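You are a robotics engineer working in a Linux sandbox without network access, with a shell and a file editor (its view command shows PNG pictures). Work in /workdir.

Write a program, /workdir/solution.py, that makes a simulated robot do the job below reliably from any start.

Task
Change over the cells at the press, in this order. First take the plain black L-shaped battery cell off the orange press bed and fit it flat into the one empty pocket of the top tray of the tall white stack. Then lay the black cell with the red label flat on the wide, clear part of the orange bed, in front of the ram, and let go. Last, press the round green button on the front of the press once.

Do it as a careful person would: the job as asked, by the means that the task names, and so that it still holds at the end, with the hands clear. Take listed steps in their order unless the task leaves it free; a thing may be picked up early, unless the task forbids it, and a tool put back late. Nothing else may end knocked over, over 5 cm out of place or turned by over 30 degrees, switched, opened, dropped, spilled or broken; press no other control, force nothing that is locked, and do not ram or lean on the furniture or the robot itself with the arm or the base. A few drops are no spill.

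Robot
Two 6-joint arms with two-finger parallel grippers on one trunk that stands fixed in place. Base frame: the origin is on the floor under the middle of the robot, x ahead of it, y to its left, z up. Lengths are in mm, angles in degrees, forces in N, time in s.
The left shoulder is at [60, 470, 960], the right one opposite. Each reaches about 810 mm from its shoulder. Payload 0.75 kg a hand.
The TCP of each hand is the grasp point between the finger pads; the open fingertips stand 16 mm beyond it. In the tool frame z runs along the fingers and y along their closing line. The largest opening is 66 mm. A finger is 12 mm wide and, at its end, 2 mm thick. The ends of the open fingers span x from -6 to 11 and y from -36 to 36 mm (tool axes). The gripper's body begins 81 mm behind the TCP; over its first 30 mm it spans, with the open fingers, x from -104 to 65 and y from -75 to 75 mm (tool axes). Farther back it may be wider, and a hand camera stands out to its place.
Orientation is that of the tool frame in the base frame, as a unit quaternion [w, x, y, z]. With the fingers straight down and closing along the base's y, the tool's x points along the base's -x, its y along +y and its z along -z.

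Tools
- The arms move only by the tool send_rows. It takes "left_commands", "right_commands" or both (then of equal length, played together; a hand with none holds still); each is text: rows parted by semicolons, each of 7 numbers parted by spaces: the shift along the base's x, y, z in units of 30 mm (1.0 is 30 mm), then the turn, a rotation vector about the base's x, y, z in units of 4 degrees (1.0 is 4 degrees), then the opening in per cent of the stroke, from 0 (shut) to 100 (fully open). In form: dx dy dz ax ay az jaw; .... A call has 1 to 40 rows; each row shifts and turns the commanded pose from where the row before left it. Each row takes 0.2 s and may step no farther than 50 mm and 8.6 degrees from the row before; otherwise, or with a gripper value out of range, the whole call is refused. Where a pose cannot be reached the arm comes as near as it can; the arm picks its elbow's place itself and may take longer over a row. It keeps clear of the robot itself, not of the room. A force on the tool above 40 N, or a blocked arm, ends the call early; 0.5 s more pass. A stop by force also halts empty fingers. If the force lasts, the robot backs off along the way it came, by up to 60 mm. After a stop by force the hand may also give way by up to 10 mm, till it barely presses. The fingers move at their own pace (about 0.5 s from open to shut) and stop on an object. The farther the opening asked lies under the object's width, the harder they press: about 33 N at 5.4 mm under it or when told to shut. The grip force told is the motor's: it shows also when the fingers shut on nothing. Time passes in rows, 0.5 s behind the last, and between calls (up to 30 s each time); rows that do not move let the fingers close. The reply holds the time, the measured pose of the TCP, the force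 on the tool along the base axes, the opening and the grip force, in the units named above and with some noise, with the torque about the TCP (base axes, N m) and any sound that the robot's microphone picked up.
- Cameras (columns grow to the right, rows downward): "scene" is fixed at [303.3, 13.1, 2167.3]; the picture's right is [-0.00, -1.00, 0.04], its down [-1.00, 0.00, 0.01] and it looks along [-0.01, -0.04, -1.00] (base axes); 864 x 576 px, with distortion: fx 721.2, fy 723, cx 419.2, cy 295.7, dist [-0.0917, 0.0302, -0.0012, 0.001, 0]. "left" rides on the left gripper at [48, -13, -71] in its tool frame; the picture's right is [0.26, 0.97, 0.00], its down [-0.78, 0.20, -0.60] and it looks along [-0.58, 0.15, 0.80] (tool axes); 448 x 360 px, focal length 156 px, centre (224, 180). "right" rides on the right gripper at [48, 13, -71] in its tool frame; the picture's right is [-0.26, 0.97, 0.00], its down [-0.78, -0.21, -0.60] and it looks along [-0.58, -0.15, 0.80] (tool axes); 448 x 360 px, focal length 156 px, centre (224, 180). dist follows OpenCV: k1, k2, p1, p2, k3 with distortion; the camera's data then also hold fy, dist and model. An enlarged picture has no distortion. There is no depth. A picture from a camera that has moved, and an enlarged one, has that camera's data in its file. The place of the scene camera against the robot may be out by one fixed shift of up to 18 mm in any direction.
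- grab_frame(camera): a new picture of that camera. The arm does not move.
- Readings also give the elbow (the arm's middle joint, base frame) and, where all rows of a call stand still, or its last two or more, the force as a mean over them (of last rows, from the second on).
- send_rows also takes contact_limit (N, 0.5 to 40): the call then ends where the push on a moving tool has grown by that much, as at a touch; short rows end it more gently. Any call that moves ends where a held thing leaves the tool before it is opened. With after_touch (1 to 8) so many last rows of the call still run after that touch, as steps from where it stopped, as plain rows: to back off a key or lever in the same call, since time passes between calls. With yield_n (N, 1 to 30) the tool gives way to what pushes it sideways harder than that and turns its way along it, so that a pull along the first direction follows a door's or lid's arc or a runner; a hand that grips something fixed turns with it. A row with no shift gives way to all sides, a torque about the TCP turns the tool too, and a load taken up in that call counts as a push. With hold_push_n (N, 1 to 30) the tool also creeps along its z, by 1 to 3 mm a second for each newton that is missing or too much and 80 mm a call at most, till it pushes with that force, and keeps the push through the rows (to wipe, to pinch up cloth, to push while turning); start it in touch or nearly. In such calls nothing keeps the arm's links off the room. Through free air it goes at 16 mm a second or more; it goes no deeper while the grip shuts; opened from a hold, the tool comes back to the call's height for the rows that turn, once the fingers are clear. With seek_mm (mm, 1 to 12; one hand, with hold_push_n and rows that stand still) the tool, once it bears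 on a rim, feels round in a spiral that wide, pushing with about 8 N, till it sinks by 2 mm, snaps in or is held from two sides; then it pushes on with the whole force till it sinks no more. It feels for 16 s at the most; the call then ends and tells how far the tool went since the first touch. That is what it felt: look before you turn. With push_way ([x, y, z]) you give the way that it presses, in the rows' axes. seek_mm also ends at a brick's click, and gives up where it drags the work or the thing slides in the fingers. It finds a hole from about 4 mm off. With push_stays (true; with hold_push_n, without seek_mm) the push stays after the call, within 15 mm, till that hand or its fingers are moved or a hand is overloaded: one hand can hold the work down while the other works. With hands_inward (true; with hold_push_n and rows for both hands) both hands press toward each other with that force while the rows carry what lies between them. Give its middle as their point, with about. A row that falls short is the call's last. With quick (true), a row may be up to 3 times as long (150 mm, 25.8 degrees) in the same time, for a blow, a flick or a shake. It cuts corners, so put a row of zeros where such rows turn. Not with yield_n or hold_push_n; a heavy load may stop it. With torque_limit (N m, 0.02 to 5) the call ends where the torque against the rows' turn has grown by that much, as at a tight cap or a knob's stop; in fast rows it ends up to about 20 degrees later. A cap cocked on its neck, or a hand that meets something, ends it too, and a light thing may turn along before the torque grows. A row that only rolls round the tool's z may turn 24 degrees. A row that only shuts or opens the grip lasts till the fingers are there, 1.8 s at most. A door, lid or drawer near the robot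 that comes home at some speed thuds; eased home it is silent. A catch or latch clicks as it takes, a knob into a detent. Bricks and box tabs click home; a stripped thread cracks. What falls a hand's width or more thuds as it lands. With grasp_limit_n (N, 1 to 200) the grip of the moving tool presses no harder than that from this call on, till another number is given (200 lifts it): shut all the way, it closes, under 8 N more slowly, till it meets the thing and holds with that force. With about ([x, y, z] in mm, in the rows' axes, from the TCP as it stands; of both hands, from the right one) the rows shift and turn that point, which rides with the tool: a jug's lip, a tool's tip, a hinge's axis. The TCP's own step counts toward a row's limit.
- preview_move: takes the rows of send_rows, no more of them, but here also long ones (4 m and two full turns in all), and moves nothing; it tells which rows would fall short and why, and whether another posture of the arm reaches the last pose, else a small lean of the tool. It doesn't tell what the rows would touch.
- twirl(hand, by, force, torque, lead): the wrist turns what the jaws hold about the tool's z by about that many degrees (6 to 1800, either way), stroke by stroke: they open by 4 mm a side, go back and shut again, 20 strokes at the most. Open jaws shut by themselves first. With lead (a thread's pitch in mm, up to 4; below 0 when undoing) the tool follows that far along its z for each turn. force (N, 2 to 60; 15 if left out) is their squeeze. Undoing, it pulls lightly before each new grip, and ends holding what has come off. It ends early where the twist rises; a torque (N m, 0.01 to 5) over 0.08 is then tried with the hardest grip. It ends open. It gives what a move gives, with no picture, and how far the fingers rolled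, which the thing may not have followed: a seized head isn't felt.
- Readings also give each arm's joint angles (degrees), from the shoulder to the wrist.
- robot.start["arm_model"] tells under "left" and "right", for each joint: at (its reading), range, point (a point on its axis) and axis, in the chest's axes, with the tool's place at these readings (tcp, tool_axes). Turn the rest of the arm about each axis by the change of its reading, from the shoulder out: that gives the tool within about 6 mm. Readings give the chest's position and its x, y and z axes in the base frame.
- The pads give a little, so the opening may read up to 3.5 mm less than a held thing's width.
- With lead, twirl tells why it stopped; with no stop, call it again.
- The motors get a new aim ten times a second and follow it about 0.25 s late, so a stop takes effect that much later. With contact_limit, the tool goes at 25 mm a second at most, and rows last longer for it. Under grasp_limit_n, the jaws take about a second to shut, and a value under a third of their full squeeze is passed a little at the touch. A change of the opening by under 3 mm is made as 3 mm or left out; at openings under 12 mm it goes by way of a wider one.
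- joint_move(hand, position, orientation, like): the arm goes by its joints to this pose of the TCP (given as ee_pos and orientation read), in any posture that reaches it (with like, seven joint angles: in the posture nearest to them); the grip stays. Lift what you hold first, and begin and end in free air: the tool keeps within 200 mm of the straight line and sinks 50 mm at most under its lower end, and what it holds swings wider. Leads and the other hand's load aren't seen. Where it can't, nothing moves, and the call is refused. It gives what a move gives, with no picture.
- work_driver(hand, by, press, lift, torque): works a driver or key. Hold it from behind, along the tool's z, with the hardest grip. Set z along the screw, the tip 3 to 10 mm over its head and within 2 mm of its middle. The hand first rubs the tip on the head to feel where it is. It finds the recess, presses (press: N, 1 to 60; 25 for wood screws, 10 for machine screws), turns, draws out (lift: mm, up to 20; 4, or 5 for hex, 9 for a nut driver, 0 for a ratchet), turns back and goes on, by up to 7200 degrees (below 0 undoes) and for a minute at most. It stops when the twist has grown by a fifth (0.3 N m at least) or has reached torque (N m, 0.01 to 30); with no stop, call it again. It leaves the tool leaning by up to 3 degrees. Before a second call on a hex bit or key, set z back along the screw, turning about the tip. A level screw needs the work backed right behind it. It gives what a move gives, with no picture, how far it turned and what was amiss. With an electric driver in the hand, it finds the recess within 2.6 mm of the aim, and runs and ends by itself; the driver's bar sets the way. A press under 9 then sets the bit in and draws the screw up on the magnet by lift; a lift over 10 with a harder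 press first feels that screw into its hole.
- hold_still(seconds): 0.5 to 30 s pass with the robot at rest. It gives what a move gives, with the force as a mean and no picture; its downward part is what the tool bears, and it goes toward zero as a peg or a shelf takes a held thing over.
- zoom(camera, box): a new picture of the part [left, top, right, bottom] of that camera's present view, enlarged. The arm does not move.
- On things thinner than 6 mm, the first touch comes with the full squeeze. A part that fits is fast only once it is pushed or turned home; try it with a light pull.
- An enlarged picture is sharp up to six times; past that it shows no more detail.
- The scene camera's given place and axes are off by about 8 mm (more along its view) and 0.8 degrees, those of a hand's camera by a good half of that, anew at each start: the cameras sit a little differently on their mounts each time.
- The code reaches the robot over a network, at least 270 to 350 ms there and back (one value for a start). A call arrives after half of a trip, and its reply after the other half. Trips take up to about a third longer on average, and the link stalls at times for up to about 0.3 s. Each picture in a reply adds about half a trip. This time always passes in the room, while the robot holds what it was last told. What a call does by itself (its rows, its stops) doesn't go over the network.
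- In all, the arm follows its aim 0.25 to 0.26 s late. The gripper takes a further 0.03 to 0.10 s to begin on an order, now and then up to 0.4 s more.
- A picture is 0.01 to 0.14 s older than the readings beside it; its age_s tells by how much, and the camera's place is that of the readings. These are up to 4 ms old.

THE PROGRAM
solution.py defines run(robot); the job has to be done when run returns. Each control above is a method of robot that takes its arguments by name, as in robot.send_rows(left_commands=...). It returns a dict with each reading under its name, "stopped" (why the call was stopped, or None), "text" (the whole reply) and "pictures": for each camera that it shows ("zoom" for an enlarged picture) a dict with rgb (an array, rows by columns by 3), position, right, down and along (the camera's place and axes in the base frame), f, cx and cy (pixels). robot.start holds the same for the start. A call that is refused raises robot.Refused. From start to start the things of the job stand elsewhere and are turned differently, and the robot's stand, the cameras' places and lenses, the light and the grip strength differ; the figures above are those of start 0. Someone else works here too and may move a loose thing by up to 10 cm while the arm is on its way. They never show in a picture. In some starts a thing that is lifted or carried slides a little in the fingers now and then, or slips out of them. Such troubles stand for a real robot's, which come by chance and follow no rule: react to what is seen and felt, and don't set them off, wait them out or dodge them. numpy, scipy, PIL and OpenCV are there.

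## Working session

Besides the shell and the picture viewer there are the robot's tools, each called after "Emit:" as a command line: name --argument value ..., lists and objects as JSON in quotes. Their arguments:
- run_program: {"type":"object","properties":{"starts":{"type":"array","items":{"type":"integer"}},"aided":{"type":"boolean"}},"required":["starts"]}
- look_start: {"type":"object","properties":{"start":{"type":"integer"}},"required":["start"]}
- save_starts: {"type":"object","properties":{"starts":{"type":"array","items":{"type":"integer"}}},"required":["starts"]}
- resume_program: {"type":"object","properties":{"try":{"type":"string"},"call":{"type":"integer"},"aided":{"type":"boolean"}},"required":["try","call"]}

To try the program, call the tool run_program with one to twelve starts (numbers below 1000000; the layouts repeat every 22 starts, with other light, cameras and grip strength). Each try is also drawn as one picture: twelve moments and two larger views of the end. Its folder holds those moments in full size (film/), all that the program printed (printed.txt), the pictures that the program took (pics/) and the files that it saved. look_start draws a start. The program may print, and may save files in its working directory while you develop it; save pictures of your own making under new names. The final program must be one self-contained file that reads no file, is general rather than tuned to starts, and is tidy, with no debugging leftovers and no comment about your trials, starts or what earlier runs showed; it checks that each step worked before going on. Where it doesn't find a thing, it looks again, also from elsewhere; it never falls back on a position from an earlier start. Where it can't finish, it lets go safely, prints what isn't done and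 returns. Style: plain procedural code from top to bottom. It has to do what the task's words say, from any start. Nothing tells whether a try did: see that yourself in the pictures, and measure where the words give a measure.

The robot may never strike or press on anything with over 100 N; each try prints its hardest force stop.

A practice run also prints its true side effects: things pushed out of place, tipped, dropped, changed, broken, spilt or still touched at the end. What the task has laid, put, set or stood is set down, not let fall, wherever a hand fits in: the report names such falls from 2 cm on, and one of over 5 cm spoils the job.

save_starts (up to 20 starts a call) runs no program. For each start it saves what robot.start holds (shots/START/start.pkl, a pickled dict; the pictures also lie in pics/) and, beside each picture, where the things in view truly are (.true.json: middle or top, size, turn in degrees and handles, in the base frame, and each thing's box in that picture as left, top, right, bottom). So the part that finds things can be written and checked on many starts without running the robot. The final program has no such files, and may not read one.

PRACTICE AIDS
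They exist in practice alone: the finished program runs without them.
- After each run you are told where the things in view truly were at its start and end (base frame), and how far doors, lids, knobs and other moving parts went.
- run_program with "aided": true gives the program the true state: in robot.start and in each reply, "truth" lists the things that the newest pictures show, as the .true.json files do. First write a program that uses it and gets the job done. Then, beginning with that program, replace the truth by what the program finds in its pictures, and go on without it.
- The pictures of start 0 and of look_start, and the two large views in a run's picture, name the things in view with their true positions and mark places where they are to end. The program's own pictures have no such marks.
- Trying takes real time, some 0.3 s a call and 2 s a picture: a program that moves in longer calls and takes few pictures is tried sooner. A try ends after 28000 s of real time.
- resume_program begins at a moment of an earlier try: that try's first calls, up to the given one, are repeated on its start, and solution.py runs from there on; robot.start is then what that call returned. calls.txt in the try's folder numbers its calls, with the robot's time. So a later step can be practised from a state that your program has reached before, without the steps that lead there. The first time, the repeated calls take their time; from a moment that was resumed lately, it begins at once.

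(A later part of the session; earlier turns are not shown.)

Emit:
run_program --starts '[84,85,86,87,88,89,90,91,92,93,94,95]'

```text
start 84: the program ran to its end; ended at 208 s after 83 calls; force stops 0; side effects: none; picture: runs/054_start84/film.png
truly, at the start (base frame, mm): battery cell middle [410.0, 39.0, 877.0], turned -115.0 degrees; top tray middle right pocket top [429.0, 251.0, 860.0], turned -89.0 degrees; red-flagged battery cell middle [390.0, -290.0, 762.0], turned -90.0 degrees; orange press bed top [425.0, 48.0, 875.0], turned -90.0 degrees; green press button middle [368.0, -60.0, 836.0], slid to -0.0 (shut 0.0, open 3.0); cell tabs middle [368.0, 219.0, 863.0], turned to 12.7 degrees (shut 0.0, open 20.0); battery cell middle [330.0, 249.0, 862.0], turned -89.0 degrees; cell tabs middle [431.0, -5.0, 878.0], turned to 18.0 degrees (shut 0.0, open 20.0); press power switch middle [348.0, -70.0, 789.0], turned to 22.0 degrees (shut -22.0, open 22.0); press ram middle [529.0, 0.0, 931.0], slid to 0.0 (shut 0.0, open 10.0); cell tray middle [426.0, 313.0, 861.0], turned -89.0 degrees; cell tabs middle [364.0, 343.0, 863.0], turned to 17.4 degrees (shut 0.0, open 20.0); cell tray middle [426.0, 313.0, 852.0], turned -89.0 degrees; battery cell middle [528.0, 253.0, 862.0], turned -89.0 degrees; cell tray middle [426.0, 313.0, 842.0], turned -89.0 degrees; battery cell middle [327.0, 372.0, 862.0], turned -89.0 degrees
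truly, at the end (base frame, mm): battery cell middle [429.0, 250.0, 862.0], turned -89.0 degrees; top tray middle right pocket top [431.0, 251.0, 860.0], turned -89.0 degrees; red-flagged battery cell middle [423.0, 46.0, 877.0], turned -90.0 degrees; orange press bed top [425.0, 48.0, 875.0], turned -90.0 degrees; green press button middle [368.0, -60.0, 836.0], slid to -0.0 (shut 0.0, open 3.0); battery cell middle [327.0, 373.0, 862.0], turned -89.0 degrees; battery cell middle [426.0, 375.0, 862.0], turned -88.0 degrees; cell tabs middle [365.0, 343.0, 863.0], turned to 17.4 degrees (shut 0.0, open 20.0); cell tabs middle [464.0, 345.0, 863.0], turned to 17.4 degrees (shut 0.0, open 20.0); cell tray middle [428.0, 313.0, 861.0], turned -89.0 degrees; battery cell middle [526.0, 377.0, 862.0], turned -89.0 degrees; cell tray middle [428.0, 313.0, 852.0], turned -88.0 degrees; cell tray middle [427.0, 313.0, 842.0], turned -88.0 degrees; cell tray middle [426.0, 313.0, 833.0], turned -89.0 degrees; cell tray middle [426.0, 313.0, 823.0], turned -89.0 degrees; cell tray middle [426.0, 313.0, 814.0], turned -89.0 degrees
truly, parts that move: green press button slides from 0 (shut) to 3 (open) mm: -0 at the start, -0 to 3 on the way, -0 at the end; cell tabs turns from 0 (shut) to 20 (open) degrees: 12.7 at the start, 12.7 to 12.7 on the way, 12.7 at the end; cell tabs turns from 0 (shut) to 20 (open) degrees: 18 at the start, 18 to 18 on the way, 18 at the end; press power switch turns from -22 (shut) to 22 (open) degrees: 22 at the start, 22 to 22 on the way, 22 at the end; press ram slides from 0 (shut) to 10 (open) mm: 0 at the start, 0 to 0 on the way, 0 at the end; cell tabs turns from 0 (shut) to 20 (open) degrees: 17.4 at the start, 17.4 to 17.4 on the way,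 17.4 at the end; cell tabs turns from 0 (shut) to 20 (open) degrees: 17.4 at the start, 17.4 to 17.4 on the way, 17.4 at the end; cell tabs turns from 0 (shut) to 20 (open) degrees: 16.5 at the start, 16.5 to 16.5 on the way, 16.5 at the end
Done.

start 85: the program ran to its end; ended at 232 s after 92 calls; force stops 0; side effects: none; picture: runs/054_start85/film.png
truly, at the start (base frame, mm): battery cell middle [425.0, 41.0, 877.0], turned -146.0 degrees; top tray middle right pocket top [429.0, 251.0, 860.0], turned -89.0 degrees; red-flagged battery cell middle [390.0, -290.0, 762.0], turned -90.0 degrees; orange press bed top [425.0, 48.0, 875.0], turned -90.0 degrees; green press button middle [368.0, -60.0, 836.0], slid to -0.0 (shut 0.0, open 3.0); cell tabs middle [420.0, -7.0, 878.0], turned to 18.0 degrees (shut 0.0, open 20.0); press ram middle [529.0, 0.0, 931.0], slid to 0.0 (shut 0.0, open 10.0); press power switch middle [348.0, -70.0, 789.0], turned to 22.0 degrees (shut -22.0, open 22.0); cell tabs middle [368.0, 219.0, 863.0], turned to 12.7 degrees (shut 0.0, open 20.0); battery cell middle [330.0, 249.0, 862.0], turned -89.0 degrees; cell tabs middle [364.0, 343.0, 863.0], turned to 17.4 degrees (shut 0.0, open 20.0); cell tray middle [426.0, 313.0, 861.0], turned -89.0 degrees; battery cell middle [327.0, 372.0, 862.0], turned -89.0 degrees; cell tray middle [426.0, 313.0, 852.0], turned -89.0 degrees; cell tray middle [426.0, 313.0, 842.0], turned -89.0 degrees; battery cell middle [528.0, 253.0, 862.0], turned -89.0 degrees
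truly, at the end (base frame, mm): battery cell middle [428.0, 251.0, 862.0], turned -89.0 degrees; top tray middle right pocket top [430.0, 251.0, 860.0], turned -89.0 degrees; red-flagged battery cell middle [426.0, 45.0, 877.0], turned -91.0 degrees; orange press bed top [425.0, 48.0, 875.0], turned -90.0 degrees; battery cell middle [327.0, 373.0, 862.0], turned -89.0 degrees; battery cell middle [426.0, 375.0, 862.0], turned -89.0 degrees; cell tabs middle [365.0, 343.0, 863.0], turned to 17.4 degrees (shut 0.0, open 20.0); cell tabs middle [464.0, 345.0, 863.0], turned to 17.4 degrees (shut 0.0, open 20.0); battery cell middle [525.0, 377.0, 862.0], turned -89.0 degrees; cell tray middle [427.0, 313.0, 861.0], turned -89.0 degrees; cell tray middle [428.0, 312.0, 852.0], turned -88.0 degrees; cell tray middle [426.0, 313.0, 842.0], turned -89.0 degrees; digital caliper middle [393.0, -390.0, 763.0], turned -167.0 degrees; cell tray middle [426.0, 313.0, 833.0], turned -89.0 degrees; cell tray middle [426.0, 313.0, 823.0], turned -89.0 degrees; caliper thumb wheel middle [439.0, -384.0, 766.0], turned to 38.2 degrees (shut 0.0, open 360.0)
truly, parts that move: green press button slides from 0 (shut) to 3 (open) mm: -0 at the start, -0 to 3 on the way, -0 at the end; cell tabs turns from 0 (shut) to 20 (open) degrees: 18 at the start, 18 to 18 on the way, 18 at the end; press ram slides from 0 (shut) to 10 (open) mm: 0 at the start, 0 to 0 on the way, 0 at the end; press power switch turns from -22 (shut) to 22 (open) degrees: 22 at the start, 22 to 22 on the way, 22 at the end; cell tabs turns from 0 (shut) to 20 (open) degrees: 12.7 at the start, 12.7 to 12.7 on the way, 12.7 at the end; cell tabs turns from 0 (shut) to 20 (open) degrees: 17.4 at the start, 17.4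 to 17.4 on the way, 17.4 at the end; cell tabs turns from 0 (shut) to 20 (open) degrees: 17.4 at the start, 17.4 to 17.4 on the way, 17.4 at the end; cell tabs turns from 0 (shut) to 20 (open) degrees: 16.5 at the start, 16.4 to 16.5 on the way, 16.4 at the end
Done.

start 86: the program ran to its end; ended at 227 s after 88 calls; force stops 0; side effects: none; picture: runs/054_start86/film.png
truly, at the start (base frame, mm): battery cell middle [417.0, 61.0, 877.0], turned 35.0 degrees; top tray middle right pocket top [429.0, 251.0, 860.0], turned -89.0 degrees; red-flagged battery cell middle [390.0, -290.0, 762.0], turned -90.0 degrees; orange press bed top [425.0, 48.0, 875.0], turned -90.0 degrees; green press button middle [368.0, -60.0, 836.0], slid to -0.0 (shut 0.0, open 3.0); cell tabs middle [421.0, 109.0, 878.0], turned to 18.0 degrees (shut 0.0, open 20.0); cell tabs middle [368.0, 219.0, 863.0], turned to 12.7 degrees (shut 0.0, open 20.0); press power switch middle [348.0, -70.0, 789.0], turned to 22.0 degrees (shut -22.0, open 22.0); battery cell middle [330.0, 249.0, 862.0], turned -89.0 degrees; press ram middle [529.0, 0.0, 931.0], slid to 0.0 (shut 0.0, open 10.0); cell tabs middle [364.0, 343.0, 863.0], turned to 17.4 degrees (shut 0.0, open 20.0); cell tabs middle [427.0, -321.0, 762.0], turned to -0.0 degrees (shut 0.0, open 20.0); cell tray middle [426.0, 313.0, 861.0], turned -89.0 degrees; cell tray middle [426.0, 313.0, 852.0], turned -89.0 degrees; battery cell middle [327.0, 372.0, 862.0], turned -89.0 degrees; battery cell middle [528.0, 253.0, 862.0], turned -89.0 degrees
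truly, at the end (base frame, mm): battery cell middle [430.0, 251.0, 862.0], turned -88.0 degrees; top tray middle right pocket top [428.0, 251.0, 860.0], turned -89.0 degrees; red-flagged battery cell middle [426.0, 45.0, 877.0], turned -90.0 degrees; orange press bed top [425.0, 48.0, 875.0], turned -90.0 degrees; green press button middle [368.0, -60.0, 836.0], slid to -0.0 (shut 0.0, open 3.0); battery cell middle [327.0, 372.0, 862.0], turned -89.0 degrees; battery cell middle [426.0, 375.0, 862.0], turned -88.0 degrees; cell tabs middle [364.0, 343.0, 863.0], turned to 17.4 degrees (shut 0.0, open 20.0); cell tabs middle [463.0, 345.0, 863.0], turned to 17.4 degrees (shut 0.0, open 20.0); cell tray middle [426.0, 313.0, 861.0], turned -89.0 degrees; battery cell middle [524.0, 377.0, 862.0], turned -89.0 degrees; cell tray middle [426.0, 313.0, 852.0], turned -89.0 degrees; cell tray middle [426.0, 313.0, 842.0], turned -89.0 degrees; digital caliper middle [393.0, -390.0, 763.0], turned -167.0 degrees; cell tray middle [426.0, 313.0, 833.0], turned -89.0 degrees; caliper thumb wheel middle [439.0, -384.0, 766.0], turned to 38.2 degrees (shut 0.0, open 360.0)
truly, parts that move: green press button slides from 0 (shut) to 3 (open) mm: -0 at the start, -0 to 3 on the way, -0 at the end; cell tabs turns from 0 (shut) to 20 (open) degrees: 18 at the start, 18 to 18 on the way, 18 at the end; cell tabs turns from 0 (shut) to 20 (open) degrees: 12.7 at the start, 12.7 to 12.7 on the way, 12.7 at the end; press power switch turns from -22 (shut) to 22 (open) degrees: 22 at the start, 22 to 22 on the way, 22 at the end; press ram slides from 0 (shut) to 10 (open) mm: 0 at the start, 0 to 0 on the way, 0 at the end; cell tabs turns from 0 (shut) to 20 (open) degrees: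 17.4 at the start, 17.4 to 17.4 on the way, 17.4 at the end; cell tabs turns from 0 (shut) to 20 (open) degrees: -0 at the start, -0 to -0 on the way, -0 at the end; cell tabs turns from 0 (shut) to 20 (open) degrees: 17.4 at the start, 17.4 to 17.4 on the way, 17.4 at the end
Done.

start 87: the program ran to its end; ended at 216 s after 85 calls; force stops 0; side effects: none; picture: runs/054_start87/film.png
truly, at the start (base frame, mm): battery cell middle [431.0, 41.0, 877.0], turned -159.0 degrees; top tray middle right pocket top [429.0, 251.0, 860.0], turned -89.0 degrees; red-flagged battery cell middle [390.0, -290.0, 762.0], turned -90.0 degrees; orange press bed top [425.0, 48.0, 875.0], turned -90.0 degrees; green press button middle [368.0, -60.0, 836.0], slid to -0.0 (shut 0.0, open 3.0); cell tabs middle [368.0, 219.0, 863.0], turned to 12.7 degrees (shut 0.0, open 20.0); battery cell middle [330.0, 249.0, 862.0], turned -89.0 degrees; cell tabs middle [416.0, -5.0, 878.0], turned to 18.0 degrees (shut 0.0, open 20.0); cell tabs middle [364.0, 343.0, 863.0], turned to 17.4 degrees (shut 0.0, open 20.0); cell tray middle [426.0, 313.0, 861.0], turned -89.0 degrees; cell tray middle [426.0, 313.0, 852.0], turned -89.0 degrees; press ram middle [529.0, 0.0, 931.0], slid to 0.0 (shut 0.0, open 10.0); battery cell middle [327.0, 372.0, 862.0], turned -89.0 degrees; cell tray middle [426.0, 313.0, 842.0], turned -89.0 degrees; battery cell middle [528.0, 253.0, 862.0], turned -89.0 degrees; cell tray middle [426.0, 313.0, 833.0], turned -89.0 degrees
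truly, at the end (base frame, mm): battery cell middle [428.0, 253.0, 862.0], turned -89.0 degrees; top tray middle right pocket top [430.0, 251.0, 860.0], turned -89.0 degrees; red-flagged battery cell middle [425.0, 46.0, 877.0], turned -90.0 degrees; orange press bed top [425.0, 48.0, 875.0], turned -90.0 degrees; green press button middle [368.0, -60.0, 836.0], slid to -0.0 (shut 0.0, open 3.0); battery cell middle [327.0, 373.0, 862.0], turned -89.0 degrees; battery cell middle [426.0, 375.0, 862.0], turned -88.0 degrees; cell tabs middle [365.0, 343.0, 863.0], turned to 17.4 degrees (shut 0.0, open 20.0); cell tabs middle [464.0, 345.0, 863.0], turned to 17.4 degrees (shut 0.0, open 20.0); digital caliper middle [393.0, -390.0, 763.0], turned -167.0 degrees; cell tray middle [427.0, 313.0, 861.0], turned -89.0 degrees; battery cell middle [525.0, 377.0, 862.0], turned -89.0 degrees; cell tray middle [428.0, 313.0, 852.0], turned -88.0 degrees; caliper thumb wheel middle [439.0, -384.0, 766.0], turned to 38.2 degrees (shut 0.0, open 360.0); cell tray middle [427.0, 313.0, 842.0], turned -88.0 degrees; cell tray middle [426.0, 313.0, 833.0], turned -89.0 degrees
truly, parts that move: green press button slides from 0 (shut) to 3 (open) mm: -0 at the start, -0 to 3 on the way, -0 at the end; cell tabs turns from 0 (shut) to 20 (open) degrees: 12.7 at the start, 12.7 to 12.7 on the way, 12.7 at the end; cell tabs turns from 0 (shut) to 20 (open) degrees: 18 at the start, 18 to 18 on the way, 18 at the end; cell tabs turns from 0 (shut) to 20 (open) degrees: 17.4 at the start, 17.4 to 17.4 on the way, 17.4 at the end; press ram slides from 0 (shut) to 10 (open) mm: 0 at the start, 0 to 0 on the way, 0 at the end; press power switch turns from -22 (shut) to 22 (open) degrees: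 22 at the start, 22 to 22 on the way, 22 at the end; cell tabs turns from 0 (shut) to 20 (open) degrees: 17.4 at the start, 17.4 to 17.4 on the way, 17.4 at the end; cell tabs turns from 0 (shut) to 20 (open) degrees: 16.5 at the start, 16.5 to 16.5 on the way, 16.5 at the end
Done.

start 88: the program ran to its end; ended at 236 s after 105 calls; force stops 0; side effects: none; picture: runs/054_start88/film.png
truly, at the start (base frame, mm): battery cell middle [430.0, 11.0, 877.0], turned -44.0 degrees; top tray middle right pocket top [429.0, 201.0, 860.0], turned -89.0 degrees; red-flagged battery cell middle [390.0, -340.0, 762.0], turned -90.0 degrees; orange press bed top [425.0, -2.0, 875.0], turned -90.0 degrees; green press button middle [368.0, -110.0, 836.0], slid to -0.0 (shut 0.0, open 3.0); cell tabs middle [368.0, 169.0, 863.0], turned to 12.7 degrees (shut 0.0, open 20.0); battery cell middle [330.0, 199.0, 862.0], turned -89.0 degrees; cell tabs middle [478.0, 16.0, 878.0], turned to 18.0 degrees (shut 0.0, open 20.0); counter reset button middle [371.0, -58.0, 836.0], slid to -0.0 (shut 0.0, open 2.0); press ram middle [529.0, -50.0, 931.0], slid to 0.0 (shut 0.0, open 10.0); cell tray middle [426.0, 263.0, 861.0], turned -89.0 degrees; cell tabs middle [364.0, 293.0, 863.0], turned to 17.4 degrees (shut 0.0, open 20.0); battery cell middle [528.0, 203.0, 862.0], turned -89.0 degrees; cell tray middle [426.0, 263.0, 852.0], turned -89.0 degrees; cell tray middle [426.0, 263.0, 842.0], turned -89.0 degrees; cell tray middle [426.0, 263.0, 833.0], turned -89.0 degrees
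truly, at the end (base frame, mm): battery cell middle [427.0, 201.0, 862.0], turned -89.0 degrees; top tray middle right pocket top [429.0, 201.0, 860.0], turned -89.0 degrees; red-flagged battery cell middle [424.0, -3.0, 877.0], turned -90.0 degrees; orange press bed top [425.0, -2.0, 875.0], turned -90.0 degrees; green press button middle [368.0, -110.0, 836.0], slid to -0.0 (shut 0.0, open 3.0); battery cell middle [326.0, 323.0, 862.0], turned -89.0 degrees; battery cell middle [426.0, 325.0, 862.0], turned -89.0 degrees; cell tabs middle [364.0, 293.0, 863.0], turned to 17.3 degrees (shut 0.0, open 20.0); digital caliper middle [393.0, -440.0, 763.0], turned -167.0 degrees; caliper thumb wheel middle [439.0, -434.0, 766.0], turned to 38.2 degrees (shut 0.0, open 360.0); cell tabs middle [464.0, 296.0, 863.0], turned to 17.4 degrees (shut 0.0, open 20.0); caliper slider middle [483.0, -436.0, 769.0], slid to 4.0 (shut 0.0, open 190.0); cell tray middle [427.0, 263.0, 861.0], turned -89.0 degrees; battery cell middle [525.0, 327.0, 862.0], turned -89.0 degrees; cell tray middle [428.0, 262.0, 852.0], turned -88.0 degrees; cell tray middle [426.0, 263.0, 842.0], turned -89.0 degrees
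truly, parts that move: green press button slides from 0 (shut) to 3 (open) mm: -0 at the start, -0 to 3 on the way, -0 at the end; cell tabs turns from 0 (shut) to 20 (open) degrees: 12.7 at the start, 12.7 to 12.7 on the way, 12.7 at the end; cell tabs turns from 0 (shut) to 20 (open) degrees: 18 at the start, 18 to 18 on the way, 18 at the end; counter reset button slides from 0 (shut) to 2 (open) mm: -0 at the start, -0 to -0 on the way, -0 at the end; press ram slides from 0 (shut) to 10 (open) mm: 0 at the start, 0 to 0 on the way, 0 at the end; cell tabs turns from 0 (shut) to 20 (open) degrees: 17.4 at the start, 17.4 to 17.4 on the way, 17.4 at the end; cell tabs turns from 0 (shut) to 20 (open) degrees: 17.4 at the start, 17.4 to 17.4 on the way, 17.4 at the end; press power switch turns from -22 (shut) to 22 (open) degrees: 22 at the start, 22 to 22 on the way, 22 at the end
Done.

start 89: the program ran to its end; ended at 266 s after 112 calls; force stops 0; side effects: none; picture: runs/054_start89/film.png
truly, at the start (base frame, mm): battery cell middle [433.0, 13.0, 877.0], turned 0.0 degrees; top tray middle right pocket top [429.0, 201.0, 860.0], turned -89.0 degrees; red-flagged battery cell middle [390.0, -340.0, 762.0], turned -90.0 degrees; orange press bed top [425.0, -2.0, 875.0], turned -90.0 degrees; green press button middle [368.0, -110.0, 836.0], slid to -0.0 (shut 0.0, open 3.0); battery cell middle [330.0, 199.0, 862.0], turned -89.0 degrees; cell tabs middle [368.0, 169.0, 863.0], turned to 12.7 degrees (shut 0.0, open 20.0); cell tabs middle [464.0, 50.0, 878.0], turned to 18.0 degrees (shut 0.0, open 20.0); press ram middle [529.0, -50.0, 931.0], slid to 0.0 (shut 0.0, open 10.0); press power switch middle [348.0, -120.0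, 789.0], turned to 22.0 degrees (shut -22.0, open 22.0); cell tabs middle [364.0, 293.0, 863.0], turned to 17.4 degrees (shut 0.0, open 20.0); cell tray middle [426.0, 263.0, 861.0], turned -89.0 degrees; battery cell middle [327.0, 323.0, 862.0], turned -88.0 degrees; cell tray middle [426.0, 263.0, 852.0], turned -89.0 degrees; cell tray middle [426.0, 263.0, 842.0], turned -89.0 degrees; battery cell middle [527.0, 203.0, 862.0], turned -89.0 degrees
truly, at the end (base frame, mm): battery cell middle [428.0, 201.0, 862.0], turned -89.0 degrees; top tray middle right pocket top [430.0, 201.0, 860.0], turned -89.0 degrees; red-flagged battery cell middle [425.0, -4.0, 877.0], turned -90.0 degrees; orange press bed top [425.0, -2.0, 875.0], turned -90.0 degrees; green press button middle [368.0, -110.0, 836.0], slid to -0.0 (shut 0.0, open 3.0); battery cell middle [327.0, 323.0, 862.0], turned -89.0 degrees; digital caliper middle [393.0, -439.0, 763.0], turned -167.0 degrees; battery cell middle [426.0, 325.0, 862.0], turned -89.0 degrees; caliper power key middle [460.0, -451.0, 775.0], slid to -0.0 (shut 0.0, open 1.0); cell tabs middle [365.0, 293.0, 863.0], turned to 17.4 degrees (shut 0.0, open 20.0); caliper zero key middle [457.0, -438.0, 775.0], slid to -0.0 (shut 0.0, open 1.0); caliper thumb wheel middle [439.0, -434.0, 766.0], turned to 38.2 degrees (shut 0.0, open 360.0); caliper slider middle [484.0, -436.0, 769.0], slid to 4.0 (shut 0.0, open 190.0); cell tabs middle [464.0, 295.0, 863.0], turned to 17.4 degrees (shut 0.0, open 20.0); battery cell middle [525.0, 327.0, 862.0], turned -89.0 degrees; cell tray middle [427.0, 263.0, 861.0], turned -89.0 degrees
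truly, parts that move: green press button slides from 0 (shut) to 3 (open) mm: -0 at the start, -0 to 3 on the way, -0 at the end; cell tabs turns from 0 (shut) to 20 (open) degrees: 12.7 at the start, 12.7 to 12.7 on the way, 12.7 at the end; cell tabs turns from 0 (shut) to 20 (open) degrees: 18 at the start, 18 to 18 on the way, 18 at the end; press ram slides from 0 (shut) to 10 (open) mm: 0 at the start, 0 to 0 on the way, 0 at the end; press power switch turns from -22 (shut) to 22 (open) degrees: 22 at the start, 22 to 22 on the way, 22 at the end; cell tabs turns from 0 (shut) to 20 (open) degrees: 17.4 at the start, 17.4 to 17.4 on the way, 17.4 at the end; cell tabs turns from 0 (shut) to 20 (open) degrees: 17.4 at the start, 17.4 to 17.4 on the way, 17.4 at the end; caliper power key slides from 0 (shut) to 1 (open) mm: -0 at the start, -0 to -0 on the way, -0 at the end
Done.

start 90: the program ran to its end; ended at 486 s after 281 calls; force stops 0; side effects: none; picture: runs/054_start90/film.png
truly, at the start (base frame, mm): battery cell middle [411.0, 37.0, 877.0], turned 0.0 degrees; top tray middle right pocket top [429.0, 251.0, 860.0], turned -89.0 degrees; red-flagged battery cell middle [390.0, -290.0, 762.0], turned -90.0 degrees; orange press bed top [425.0, 48.0, 875.0], turned -90.0 degrees; green press button middle [368.0, -60.0, 836.0], slid to -0.0 (shut 0.0, open 3.0); cell tabs middle [442.0, 74.0, 878.0], turned to 18.0 degrees (shut 0.0, open 20.0); cell tabs middle [368.0, 219.0, 863.0], turned to 12.7 degrees (shut 0.0, open 20.0); battery cell middle [330.0, 249.0, 862.0], turned -89.0 degrees; press ram middle [529.0, 0.0, 931.0], slid to 0.0 (shut 0.0, open 10.0); press power switch middle [348.0, -70.0, 789.0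], turned to 22.0 degrees (shut -22.0, open 22.0); cell tray middle [426.0, 313.0, 861.0], turned -89.0 degrees; battery cell middle [528.0, 253.0, 862.0], turned -89.0 degrees; cell tabs middle [364.0, 343.0, 863.0], turned to 17.4 degrees (shut 0.0, open 20.0); cell tray middle [426.0, 313.0, 852.0], turned -89.0 degrees; cell tray middle [426.0, 313.0, 842.0], turned -89.0 degrees; cell tray middle [426.0, 313.0, 833.0], turned -89.0 degrees
truly, at the end (base frame, mm): battery cell middle [432.0, 15.0, 877.0], turned 4.0 degrees; top tray middle right pocket top [429.0, 251.0, 860.0], turned -89.0 degrees; red-flagged battery cell middle [390.0, -290.0, 762.0], turned -90.0 degrees; orange press bed top [425.0, 48.0, 875.0], turned -90.0 degrees; green press button middle [368.0, -60.0, 836.0], slid to -0.0 (shut 0.0, open 3.0); battery cell middle [327.0, 372.0, 862.0], turned -89.0 degrees; battery cell middle [426.0, 375.0, 862.0], turned -88.0 degrees; cell tabs middle [364.0, 343.0, 863.0], turned to 17.4 degrees (shut 0.0, open 20.0); cell tabs middle [463.0, 345.0, 863.0], turned to 17.4 degrees (shut 0.0, open 20.0); cell tray middle [426.0, 313.0, 861.0], turned -89.0 degrees; cell tray middle [426.0, 313.0, 852.0], turned -89.0 degrees; battery cell middle [525.0, 377.0, 862.0], turned -89.0 degrees; cell tray middle [426.0, 313.0, 842.0], turned -89.0 degrees; cell tray middle [426.0, 313.0, 833.0], turned -89.0 degrees; cell tray middle [426.0, 313.0, 823.0], turned -89.0 degrees; digital caliper middle [393.0, -390.0, 763.0], turned -167.0 degrees
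truly, parts that move: green press button slides from 0 (shut) to 3 (open) mm: -0 at the start, -0 to -0 on the way, -0 at the end; cell tabs turns from 0 (shut) to 20 (open) degrees: 18 at the start, 18 to 18 on the way, 18 at the end; cell tabs turns from 0 (shut) to 20 (open) degrees: 12.7 at the start, 12.7 to 12.7 on the way, 12.7 at the end; press ram slides from 0 (shut) to 10 (open) mm: 0 at the start, 0 to 0 on the way, 0 at the end; press power switch turns from -22 (shut) to 22 (open) degrees: 22 at the start, 22 to 22 on the way, 22 at the end; cell tabs turns from 0 (shut) to 20 (open) degrees: 17.4 at the start, 17.4 to 17.4 on the way, 17.4 at the end; cell tabs turns from 0 (shut) to 20 (open) degrees: 17.4 at the start, 17.4 to 17.4 on the way, 17.4 at the end; cell tabs turns from 0 (shut) to 20 (open) degrees: 16.5 at the start, 16.5 to 16.5 on the way, 16.5 at the end
Not done: all three steps, as the plain cell could not be brought into its pocket.

start 91: the program ran to its end; ended at 219 s after 84 calls; force stops 0; side effects: none; picture: runs/054_start91/film.png
truly, at the start (base frame, mm): battery cell middle [422.0, 44.0, 877.0], turned -15.0 degrees; top tray middle right pocket top [429.0, 251.0, 860.0], turned -89.0 degrees; red-flagged battery cell middle [390.0, -290.0, 762.0], turned -90.0 degrees; orange press bed top [425.0, 48.0, 875.0], turned -90.0 degrees; green press button middle [368.0, -60.0, 836.0], slid to -0.0 (shut 0.0, open 3.0); cell tabs middle [368.0, 219.0, 863.0], turned to 12.7 degrees (shut 0.0, open 20.0); battery cell middle [330.0, 249.0, 862.0], turned -89.0 degrees; cell tabs middle [461.0, 72.0, 878.0], turned to 18.0 degrees (shut 0.0, open 20.0); press ram middle [529.0, 0.0, 931.0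], slid to 0.0 (shut 0.0, open 10.0); cell tabs middle [364.0, 343.0, 863.0], turned to 17.4 degrees (shut 0.0, open 20.0); cell tray middle [426.0, 313.0, 861.0], turned -89.0 degrees; cell tray middle [426.0, 313.0, 852.0], turned -89.0 degrees; cell tray middle [426.0, 313.0, 842.0], turned -89.0 degrees; press power switch middle [348.0, -70.0, 789.0], turned to 22.0 degrees (shut -22.0, open 22.0); battery cell middle [327.0, 373.0, 862.0], turned -88.0 degrees; battery cell middle [527.0, 253.0, 862.0], turned -89.0 degrees
truly, at the end (base frame, mm): battery cell middle [430.0, 249.0, 862.0], turned -88.0 degrees; top tray middle right pocket top [429.0, 251.0, 860.0], turned -89.0 degrees; red-flagged battery cell middle [425.0, 46.0, 877.0], turned -90.0 degrees; orange press bed top [425.0, 48.0, 875.0], turned -90.0 degrees; green press button middle [368.0, -60.0, 836.0], slid to -0.0 (shut 0.0, open 3.0); battery cell middle [327.0, 372.0, 862.0], turned -88.0 degrees; cell tabs middle [365.0, 342.0, 863.0], turned to 17.3 degrees (shut 0.0, open 20.0); battery cell middle [426.0, 375.0, 862.0], turned -88.0 degrees; cell tabs middle [464.0, 345.0, 863.0], turned to 17.3 degrees (shut 0.0, open 20.0); cell tray middle [426.0, 313.0, 861.0], turned -89.0 degrees; cell tray middle [426.0, 312.0, 852.0], turned -89.0 degrees; battery cell middle [525.0, 377.0, 862.0], turned -89.0 degrees; cell tray middle [426.0, 313.0, 842.0], turned -89.0 degrees; cell tray middle [426.0, 312.0, 833.0], turned -89.0 degrees; cell tray middle [426.0, 313.0, 823.0], turned -89.0 degrees; battery cell middle [330.0, 248.0, 862.0], turned -88.0 degrees
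truly, parts that move: green press button slides from 0 (shut) to 3 (open) mm: -0 at the start, -0 to 3 on the way, -0 at the end; cell tabs turns from 0 (shut) to 20 (open) degrees: 12.7 at the start, 12.7 to 12.7 on the way, 12.7 at the end; cell tabs turns from 0 (shut) to 20 (open) degrees: 18 at the start, 18 to 18 on the way, 18 at the end; press ram slides from 0 (shut) to 10 (open) mm: 0 at the start, 0 to 0 on the way, 0 at the end; cell tabs turns from 0 (shut) to 20 (open) degrees: 17.4 at the start, 17.4 to 17.4 on the way, 17.4 at the end; press power switch turns from -22 (shut) to 22 (open) degrees: 22 at the start, 22 to 22 on the way, 22 at the end; cell tabs turns from 0 (shut) to 20 (open) degrees: 17.4 at the start, 17.4 to 17.4 on the way, 17.4 at the end; cell tabs turns from 0 (shut) to 20 (open) degrees: 17.4 at the start, 17.4 to 17.4 on the way, 17.4 at the end
Done.

start 92: the program ran to its end; ended at 134 s after 46 calls; force stops 1, the hardest at 40 N; side effects: none; picture: runs/054_start92/film.png
truly, at the start (base frame, mm): battery cell middle [424.0, 65.0, 877.0], turned -49.0 degrees; top tray middle right pocket top [429.0, 251.0, 860.0], turned -89.0 degrees; red-flagged battery cell middle [390.0, -290.0, 762.0], turned -90.0 degrees; orange press bed top [425.0, 48.0, 875.0], turned -90.0 degrees; green press button middle [368.0, -60.0, 836.0], slid to -0.0 (shut 0.0, open 3.0); cell tabs middle [368.0, 219.0, 863.0], turned to 12.7 degrees (shut 0.0, open 20.0); battery cell middle [330.0, 249.0, 862.0], turned -89.0 degrees; cell tabs middle [472.0, 66.0, 878.0], turned to 18.0 degrees (shut 0.0, open 20.0); cell tabs middle [364.0, 343.0, 863.0], turned to 17.4 degrees (shut 0.0, open 20.0); cell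 tray middle [426.0, 313.0, 861.0], turned -89.0 degrees; cell tray middle [426.0, 313.0, 852.0], turned -89.0 degrees; press ram middle [529.0, 0.0, 931.0], slid to 0.0 (shut 0.0, open 10.0); battery cell middle [327.0, 372.0, 862.0], turned -89.0 degrees; cell tray middle [426.0, 313.0, 842.0], turned -89.0 degrees; battery cell middle [528.0, 253.0, 862.0], turned -89.0 degrees; cell tray middle [426.0, 313.0, 833.0], turned -89.0 degrees
truly, at the end (base frame, mm): battery cell middle [432.0, 142.0, 799.0], turned 90.0 degrees; top tray middle right pocket top [429.0, 251.0, 860.0], turned -89.0 degrees; red-flagged battery cell middle [390.0, -290.0, 762.0], turned -90.0 degrees; orange press bed top [425.0, 48.0, 875.0], turned -90.0 degrees; green press button middle [368.0, -60.0, 836.0], slid to -0.0 (shut 0.0, open 3.0); battery cell middle [327.0, 373.0, 862.0], turned -89.0 degrees; battery cell middle [426.0, 375.0, 862.0], turned -88.0 degrees; cell tabs middle [364.0, 343.0, 863.0], turned to 17.4 degrees (shut 0.0, open 20.0); cell tabs middle [463.0, 345.0, 863.0], turned to 17.4 degrees (shut 0.0, open 20.0); cell tray middle [426.0, 313.0, 861.0], turned -89.0 degrees; battery cell middle [525.0, 377.0, 862.0], turned -89.0 degrees; cell tray middle [426.0, 313.0, 852.0], turned -89.0 degrees; cell tray middle [426.0, 313.0, 842.0], turned -89.0 degrees; cell tray middle [426.0, 313.0, 833.0], turned -89.0 degrees; cell tray middle [426.0, 313.0, 823.0], turned -89.0 degrees; digital caliper middle [393.0, -390.0, 763.0], turned -167.0 degrees
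truly, parts that move: green press button slides from 0 (shut) to 3 (open) mm: -0 at the start, -0 to -0 on the way, -0 at the end; cell tabs turns from 0 (shut) to 20 (open) degrees: 12.7 at the start, 12.7 to 12.7 on the way, 12.7 at the end; cell tabs turns from 0 (shut) to 20 (open) degrees: 18 at the start, 18 to 18 on the way, 18 at the end; cell tabs turns from 0 (shut) to 20 (open) degrees: 17.4 at the start, 17.4 to 17.4 on the way, 17.4 at the end; press ram slides from 0 (shut) to 10 (open) mm: 0 at the start, 0 to 0 on the way, 0 at the end; press power switch turns from -22 (shut) to 22 (open) degrees: 22 at the start, 22 to 22 on the way, 22 at the end; cell tabs turns from 0 (shut) to 20 (open) degrees: 17.4 at the start, 17.4 to 17.4 on the way, 17.4 at the end; cell tabs turns from 0 (shut) to 20 (open) degrees: 16.5 at the start, 16.5 to 16.5 on the way, 16.5 at the end
Not done: all three steps, as the plain cell could not be brought into its pocket.

start 93: the program ran to its end; ended at 280 s after 116 calls; force stops 0; side effects: none; picture: runs/054_start93/film.png
truly, at the start (base frame, mm): battery cell middle [431.0, 56.0, 877.0], turned -85.0 degrees; top tray middle right pocket top [429.0, 251.0, 860.0], turned -89.0 degrees; red-flagged battery cell middle [391.0, -263.0, 762.0], turned -179.0 degrees; orange press bed top [425.0, 48.0, 875.0], turned -90.0 degrees; green press button middle [368.0, -60.0, 836.0], slid to -0.0 (shut 0.0, open 3.0); cell tabs middle [368.0, 219.0, 863.0], turned to 12.7 degrees (shut 0.0, open 20.0); battery cell middle [330.0, 249.0, 862.0], turned -89.0 degrees; press power switch middle [348.0, -70.0, 789.0], turned to 22.0 degrees (shut -22.0, open 22.0); press ram middle [529.0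, 0.0, 931.0], slid to 0.0 (shut 0.0, open 10.0); cell tabs middle [471.0, 29.0, 878.0], turned to 18.0 degrees (shut 0.0, open 20.0); cell tabs middle [364.0, 343.0, 863.0], turned to 17.4 degrees (shut 0.0, open 20.0); cell tray middle [426.0, 313.0, 861.0], turned -89.0 degrees; cell tray middle [426.0, 313.0, 852.0], turned -89.0 degrees; battery cell middle [327.0, 372.0, 862.0], turned -89.0 degrees; cell tray middle [426.0, 313.0, 842.0], turned -89.0 degrees; battery cell middle [528.0, 253.0, 862.0], turned -89.0 degrees
truly, at the end (base frame, mm): battery cell middle [429.0, 251.0, 862.0], turned -88.0 degrees; top tray middle right pocket top [429.0, 251.0, 860.0], turned -89.0 degrees; red-flagged battery cell middle [425.0, 47.0, 877.0], turned -90.0 degrees; orange press bed top [425.0, 48.0, 875.0], turned -90.0 degrees; green press button middle [368.0, -60.0, 836.0], slid to -0.0 (shut 0.0, open 3.0); battery cell middle [327.0, 372.0, 862.0], turned -89.0 degrees; battery cell middle [426.0, 375.0, 862.0], turned -88.0 degrees; cell tabs middle [365.0, 342.0, 863.0], turned to 17.4 degrees (shut 0.0, open 20.0); cell tabs middle [464.0, 345.0, 863.0], turned to 17.4 degrees (shut 0.0, open 20.0); battery cell middle [525.0, 377.0, 862.0], turned -89.0 degrees; cell tray middle [426.0, 313.0, 861.0], turned -89.0 degrees; cell tray middle [426.0, 312.0, 852.0], turned -89.0 degrees; cell tray middle [426.0, 313.0, 842.0], turned -89.0 degrees; cell tray middle [426.0, 312.0, 833.0], turned -89.0 degrees; digital caliper middle [393.0, -390.0, 763.0], turned -167.0 degrees; cell tray middle [426.0, 313.0, 823.0], turned -89.0 degrees
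truly, parts that move: green press button slides from 0 (shut) to 3 (open) mm: -0 at the start, -0 to 3 on the way, -0 at the end; cell tabs turns from 0 (shut) to 20 (open) degrees: 12.7 at the start, 12.7 to 12.7 on the way, 12.7 at the end; press power switch turns from -22 (shut) to 22 (open) degrees: 22 at the start, 22 to 22 on the way, 22 at the end; press ram slides from 0 (shut) to 10 (open) mm: 0 at the start, 0 to 0 on the way, 0 at the end; cell tabs turns from 0 (shut) to 20 (open) degrees: 18 at the start, 18 to 18 on the way, 18 at the end; cell tabs turns from 0 (shut) to 20 (open) degrees: 17.4 at the start, 17.4 to 17.4 on the way, 17.4 at the end; cell tabs turns from 0 (shut) to 20 (open) degrees: 17.4 at the start, 17.4 to 17.4 on the way, 17.4 at the end; cell tabs turns from 0 (shut) to 20 (open) degrees: -0 at the start, -0 to -0 on the way, -0 at the end
Done.

start 94: the program ran to its end; ended at 368 s after 159 calls; force stops 0; side effects: none; picture: runs/054_start94/film.png
truly, at the start (base frame, mm): battery cell middle [413.0, 42.0, 877.0], turned -115.0 degrees; top tray middle right pocket top [429.0, 251.0, 860.0], turned -89.0 degrees; red-flagged battery cell middle [390.0, -290.0, 762.0], turned -90.0 degrees; orange press bed top [425.0, 48.0, 875.0], turned -90.0 degrees; green press button middle [368.0, -60.0, 836.0], slid to -0.0 (shut 0.0, open 3.0); cell tabs middle [368.0, 219.0, 863.0], turned to 12.7 degrees (shut 0.0, open 20.0); battery cell middle [330.0, 249.0, 862.0], turned -89.0 degrees; cell tabs middle [433.0, -2.0, 878.0], turned to 18.0 degrees (shut 0.0, open 20.0); press ram middle [529.0, 0.0, 931.0], slid to 0.0 (shut 0.0, open 10.0); cell tray middle [426.0, 313.0, 861.0], turned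 -89.0 degrees; cell tabs middle [364.0, 343.0, 863.0], turned to 17.4 degrees (shut 0.0, open 20.0); battery cell middle [527.0, 253.0, 862.0], turned -89.0 degrees; cell tray middle [426.0, 313.0, 852.0], turned -89.0 degrees; cell tray middle [426.0, 313.0, 842.0], turned -89.0 degrees; cell tray middle [426.0, 313.0, 833.0], turned -89.0 degrees; press power switch middle [348.0, -70.0, 789.0], turned to 22.0 degrees (shut -22.0, open 22.0)
truly, at the end (base frame, mm): battery cell middle [428.0, 252.0, 862.0], turned -88.0 degrees; top tray middle right pocket top [430.0, 251.0, 860.0], turned -88.0 degrees; red-flagged battery cell middle [425.0, 48.0, 877.0], turned -90.0 degrees; orange press bed top [425.0, 48.0, 875.0], turned -90.0 degrees; green press button middle [368.0, -60.0, 836.0], slid to -0.0 (shut 0.0, open 3.0); battery cell middle [329.0, 371.0, 862.0], turned -88.0 degrees; battery cell middle [427.0, 375.0, 862.0], turned -88.0 degrees; cell tabs middle [367.0, 342.0, 863.0], turned to 17.3 degrees (shut 0.0, open 20.0); cell tabs middle [465.0, 345.0, 863.0], turned to 17.3 degrees (shut 0.0, open 20.0); cell tray middle [427.0, 313.0, 861.0], turned -88.0 degrees; cell tray middle [427.0, 312.0, 852.0], turned -88.0 degrees; battery cell middle [525.0, 377.0, 862.0], turned -89.0 degrees; cell tray middle [426.0, 313.0, 842.0], turned -89.0 degrees; cell tray middle [426.0, 312.0, 833.0], turned -89.0 degrees; cell tray middle [426.0, 313.0, 823.0], turned -89.0 degrees; cell tray middle [426.0, 313.0, 814.0], turned -88.0 degrees
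truly, parts that move: green press button slides from 0 (shut) to 3 (open) mm: -0 at the start, -0 to 3 on the way, -0 at the end; cell tabs turns from 0 (shut) to 20 (open) degrees: 12.7 at the start, 12.7 to 12.7 on the way, 12.7 at the end; cell tabs turns from 0 (shut) to 20 (open) degrees: 18 at the start, 18 to 18 on the way, 18 at the end; press ram slides from 0 (shut) to 10 (open) mm: 0 at the start, 0 to 0 on the way, 0 at the end; cell tabs turns from 0 (shut) to 20 (open) degrees: 17.4 at the start, 17.4 to 17.4 on the way, 17.4 at the end; press power switch turns from -22 (shut) to 22 (open) degrees: 22 at the start, 22 to 22 on the way, 22 at the end; cell tabs turns from 0 (shut) to 20 (open) degrees: 17.4 at the start, 17.4 to 17.4 on the way, 17.4 at the end; cell tabs turns from 0 (shut) to 20 (open) degrees: 16.5 at the start, 16.5 to 16.5 on the way, 16.5 at the end
Done.

start 95: the program ran to its end; ended at 203 s after 84 calls; force stops 0; side effects: none; picture: runs/054_start95/film.png
truly, at the start (base frame, mm): battery cell middle [418.0, 12.0, 877.0], turned -95.0 degrees; top tray middle right pocket top [429.0, 201.0, 860.0], turned -89.0 degrees; red-flagged battery cell middle [390.0, -340.0, 762.0], turned -90.0 degrees; orange press bed top [425.0, -2.0, 875.0], turned -90.0 degrees; green press button middle [368.0, -110.0, 836.0], slid to -0.0 (shut 0.0, open 3.0); press ram middle [529.0, -50.0, 931.0], slid to 0.0 (shut 0.0, open 10.0); gauge zero key middle [620.0, 900.0, 921.0], slid to -0.0 (shut 0.0, open 2.0); cell tabs middle [452.0, -22.0, 878.0], turned to 18.0 degrees (shut 0.0, open 20.0); press power switch middle [348.0, -120.0, 789.0], turned to 22.0 degrees (shut -22.0, open 22.0); battery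 cell middle [426.0, 325.0, 862.0], turned -88.0 degrees; battery cell middle [327.0, 322.0, 862.0], turned -89.0 degrees; cell tabs middle [364.0, 293.0, 863.0], turned to 17.4 degrees (shut 0.0, open 20.0); blue tester clamp middle [714.0, 689.0, 816.0], turned to 61.9 degrees (shut 0.0, open 62.0); battery cell middle [524.0, 327.0, 862.0], turned -89.0 degrees; cell tabs middle [463.0, 295.0, 863.0], turned to 17.4 degrees (shut 0.0, open 20.0); orange gauge lifter middle [638.0, 925.0, 828.0], slid to -0.0 (shut 0.0, open 20.0)
truly, at the end (base frame, mm): battery cell middle [428.0, 202.0, 862.0], turned -89.0 degrees; top tray middle right pocket top [430.0, 200.0, 860.0], turned -89.0 degrees; red-flagged battery cell middle [426.0, -4.0, 877.0], turned -90.0 degrees; orange press bed top [425.0, -2.0, 875.0], turned -90.0 degrees; green press button middle [368.0, -110.0, 836.0], slid to -0.0 (shut 0.0, open 3.0); battery cell middle [328.0, 322.0, 862.0], turned -89.0 degrees; battery cell middle [426.0, 325.0, 862.0], turned -89.0 degrees; digital caliper middle [393.0, -440.0, 763.0], turned -167.0 degrees; cell tabs middle [365.0, 292.0, 863.0], turned to 17.4 degrees (shut 0.0, open 20.0); caliper thumb wheel middle [439.0, -434.0, 766.0], turned to 38.2 degrees (shut 0.0, open 360.0); cell tabs middle [464.0, 295.0, 863.0], turned to 17.3 degrees (shut 0.0, open 20.0); caliper slider middle [483.0, -436.0, 769.0], slid to 4.0 (shut 0.0, open 190.0); battery cell middle [525.0, 326.0, 862.0], turned -89.0 degrees; cell tray middle [427.0, 262.0, 861.0], turned -89.0 degrees; cell tray middle [428.0, 262.0, 852.0], turned -88.0 degrees; cell tray middle [426.0, 263.0, 842.0], turned -89.0 degrees
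truly, parts that move: green press button slides from 0 (shut) to 3 (open) mm: -0 at the start, -0 to 3 on the way, -0 at the end; press ram slides from 0 (shut) to 10 (open) mm: 0 at the start, 0 to 0 on the way, 0 at the end; gauge zero key slides from 0 (shut) to 2 (open) mm: -0 at the start, -0 to -0 on the way, -0 at the end; cell tabs turns from 0 (shut) to 20 (open) degrees: 18 at the start, 18 to 18 on the way, 18 at the end; press power switch turns from -22 (shut) to 22 (open) degrees: 22 at the start, 22 to 22 on the way, 22 at the end; cell tabs turns from 0 (shut) to 20 (open) degrees: 17.4 at the start, 17.4 to 17.4 on the way, 17.4 at the end; blue tester clamp turns from 0 (shut) to 62 (open) degrees: 61.9 at the start, 61.9 to 61.9 on the way, 61.9 at the end; cell tabs turns from 0 (shut) to 20 (open) degrees: 17.4 at the start, 17.4 to 17.4 on the way, 17.4 at the end
Done.
```

View /workdir/runs/054_start90/film.png

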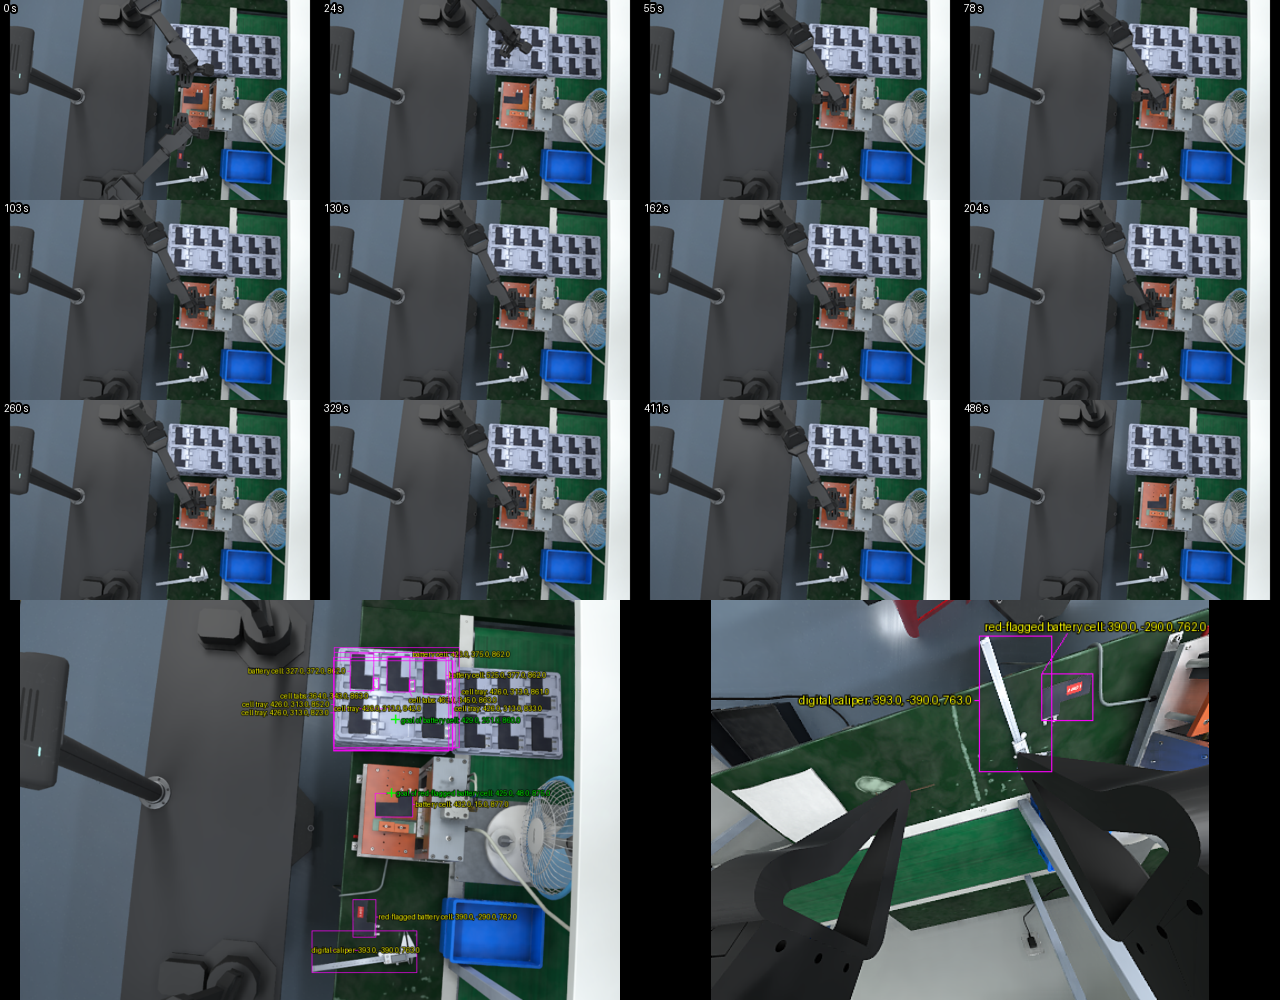

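```bash
cd /workdir; ls runs/054_start90 runs/054_start90/pics | head -30; cut -c1-160 runs/054_start90/calls.txt | head -90; cat dev/t31.py; cat dev/t30.py
```

```text
runs/054_start90:
calls.txt
film
film.png
pics
printed.txt
solution.py

runs/054_start90/pics:
000_left.json
000_left.png
000_right.json
000_right.png
000_scene.json
000_scene.png
005_zoom.json
005_zoom.png
006_zoom.json
006_zoom.png
009_zoom.json
009_zoom.png
012_zoom.json
012_zoom.png
015_zoom.json
015_zoom.png
018_zoom.json
018_zoom.png
021_zoom.json
021_zoom.png
023_zoom.json
1 5.8 s send_rows
2 11.6 s send_rows
3 11.9 s zoom
4 12.5 s zoom
5 18.0 s send_rows
6 18.4 s zoom
7 23.6 s send_rows
8 23.9 s zoom
9 30.6 s send_rows
10 31.0 s zoom
11 40.9 s send_rows
12 41.3 s zoom
13 49.5 s send_rows
14 50.0 s zoom
15 52.6 s send_rows
16 53.1 s zoom
17 55.4 s send_rows
18 55.8 s zoom
19 58.0 s send_rows
20 58.4 s zoom
21 60.7 s send_rows
22 61.0 s zoom
23 63.2 s send_rows
24 63.6 s zoom
25 65.9 s send_rows
26 66.3 s zoom
27 68.5 s send_rows
28 68.9 s zoom
29 71.2 s send_rows
30 71.5 s zoom
31 73.8 s send_rows
32 76.1 s send_rows
33 77.8 s send_rows
34 78.1 s zoom
35 87.5 s send_rows
36 87.9 s zoom
37 90.2 s send_rows
38 90.6 s zoom
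39 92.8 s send_rows
40 93.3 s zoom
41 95.5 s send_rows
42 95.9 s zoom
43 98.1 s send_rows
44 98.5 s zoom
45 100.7 s send_rows
46 101.1 s zoom
47 103.4 s send_rows
48 103.8 s zoom
49 106.2 s send_rows
50 106.7 s zoom
51 109.0 s send_rows
52 109.3 s zoom
53 111.8 s send_rows
54 114.3 s send_rows
55 116.0 s send_rows
56 116.4 s zoom
57 119.5 s send_rows
58 119.8 s zoom
59 122.4 s send_rows
60 122.8 s zoom
61 125.0 s send_rows
62 125.3 s zoom
63 127.5 s send_rows
64 127.9 s zoom
65 130.2 s send_rows
66 130.6 s zoom
67 132.8 s send_rows
68 133.2 s zoom
69 135.6 s send_rows
70 135.9 s zoom
71 138.3 s send_rows
72 138.7 s zoom
73 140.9 s send_rows
74 141.2 s zoom
75 143.5 s send_rows
76 146.0 s send_rows
77 147.4 s send_rows
78 147.8 s zoom
79 150.9 s send_rows
80 151.3 s zoom
81 153.7 s send_rows
82 154.2 s zoom
83 156.6 s send_rows
84 156.9 s zoom
85 159.2 s send_rows
86 159.5 s zoom
87 161.8 s send_rows
88 162.2 s zoom
89 164.5 s send_rows
90 164.9 s zoom
from util import *
import sys, json
d=sys.argv[1]; ns=[int(x) for x in sys.argv[3:]]
ims=[];lab=[]
for n in ns:
    p=d+'/pics/%03d_zoom.png'%n
    ims.append(cv2.imread(p)[...,::-1].copy()); lab.append(str(n))
grid(ims,4,400,sys.argv[2],lab)
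from util import *
import sys, json
d=sys.argv[1]; first=int(sys.argv[2])
ims=[];lab=[]
for p in sorted(glob.glob(d+'/pics/*_zoom.png')):
    n=int(p.split('/')[-1][:3])
    if n<first: continue
    j=json.load(open(p[:-4]+'.json'))
    print(n,np.round(j['position']),np.round(j['along'],2))
    if j['position'][2]<1500: ims.append(cv2.imread(p)[...,::-1].copy()); lab.append(str(n))
grid(ims,4,330,'v/a.png',lab)
```

```bash
cd /workdir; cut -c1-260 runs/054_start92/calls.txt
```

```text
1 5.3 s send_rows
2 10.8 s send_rows
3 11.2 s zoom
4 11.8 s zoom
5 17.5 s send_rows
6 17.9 s zoom
7 23.1 s send_rows
8 23.4 s zoom
9 30.0 s send_rows
10 30.4 s zoom
11 40.2 s send_rows
12 40.5 s zoom
13 44.2 s send_rows
14 44.6 s zoom
15 46.9 s send_rows
16 47.2 s zoom
17 49.5 s send_rows
18 49.9 s zoom
19 52.2 s send_rows
20 52.7 s zoom
21 54.9 s send_rows
22 56.7 s send_rows
23 58.9 s send_rows
24 61.9 s send_rows
25 64.6 s send_rows
26 66.9 s send_rows
27 68.5 s send_rows
28 75.7 s send_rows
29 76.0 s zoom
30 78.0 s zoom
31 83.3 s send_rows
32 83.7 s zoom
33 89.0 s send_rows
34 89.3 s zoom
35 95.7 s send_rows
36 96.1 s zoom
37 105.5 s send_rows
38 105.9 s zoom
39 107.9 s send_rows
40 108.2 s zoom
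41 110.8 s send_rows
42 112.5 s send_rows
43 113.0 s zoom
44 122.3 s send_rows
45 131.2 s send_rows
46 134.3 s send_rows
```

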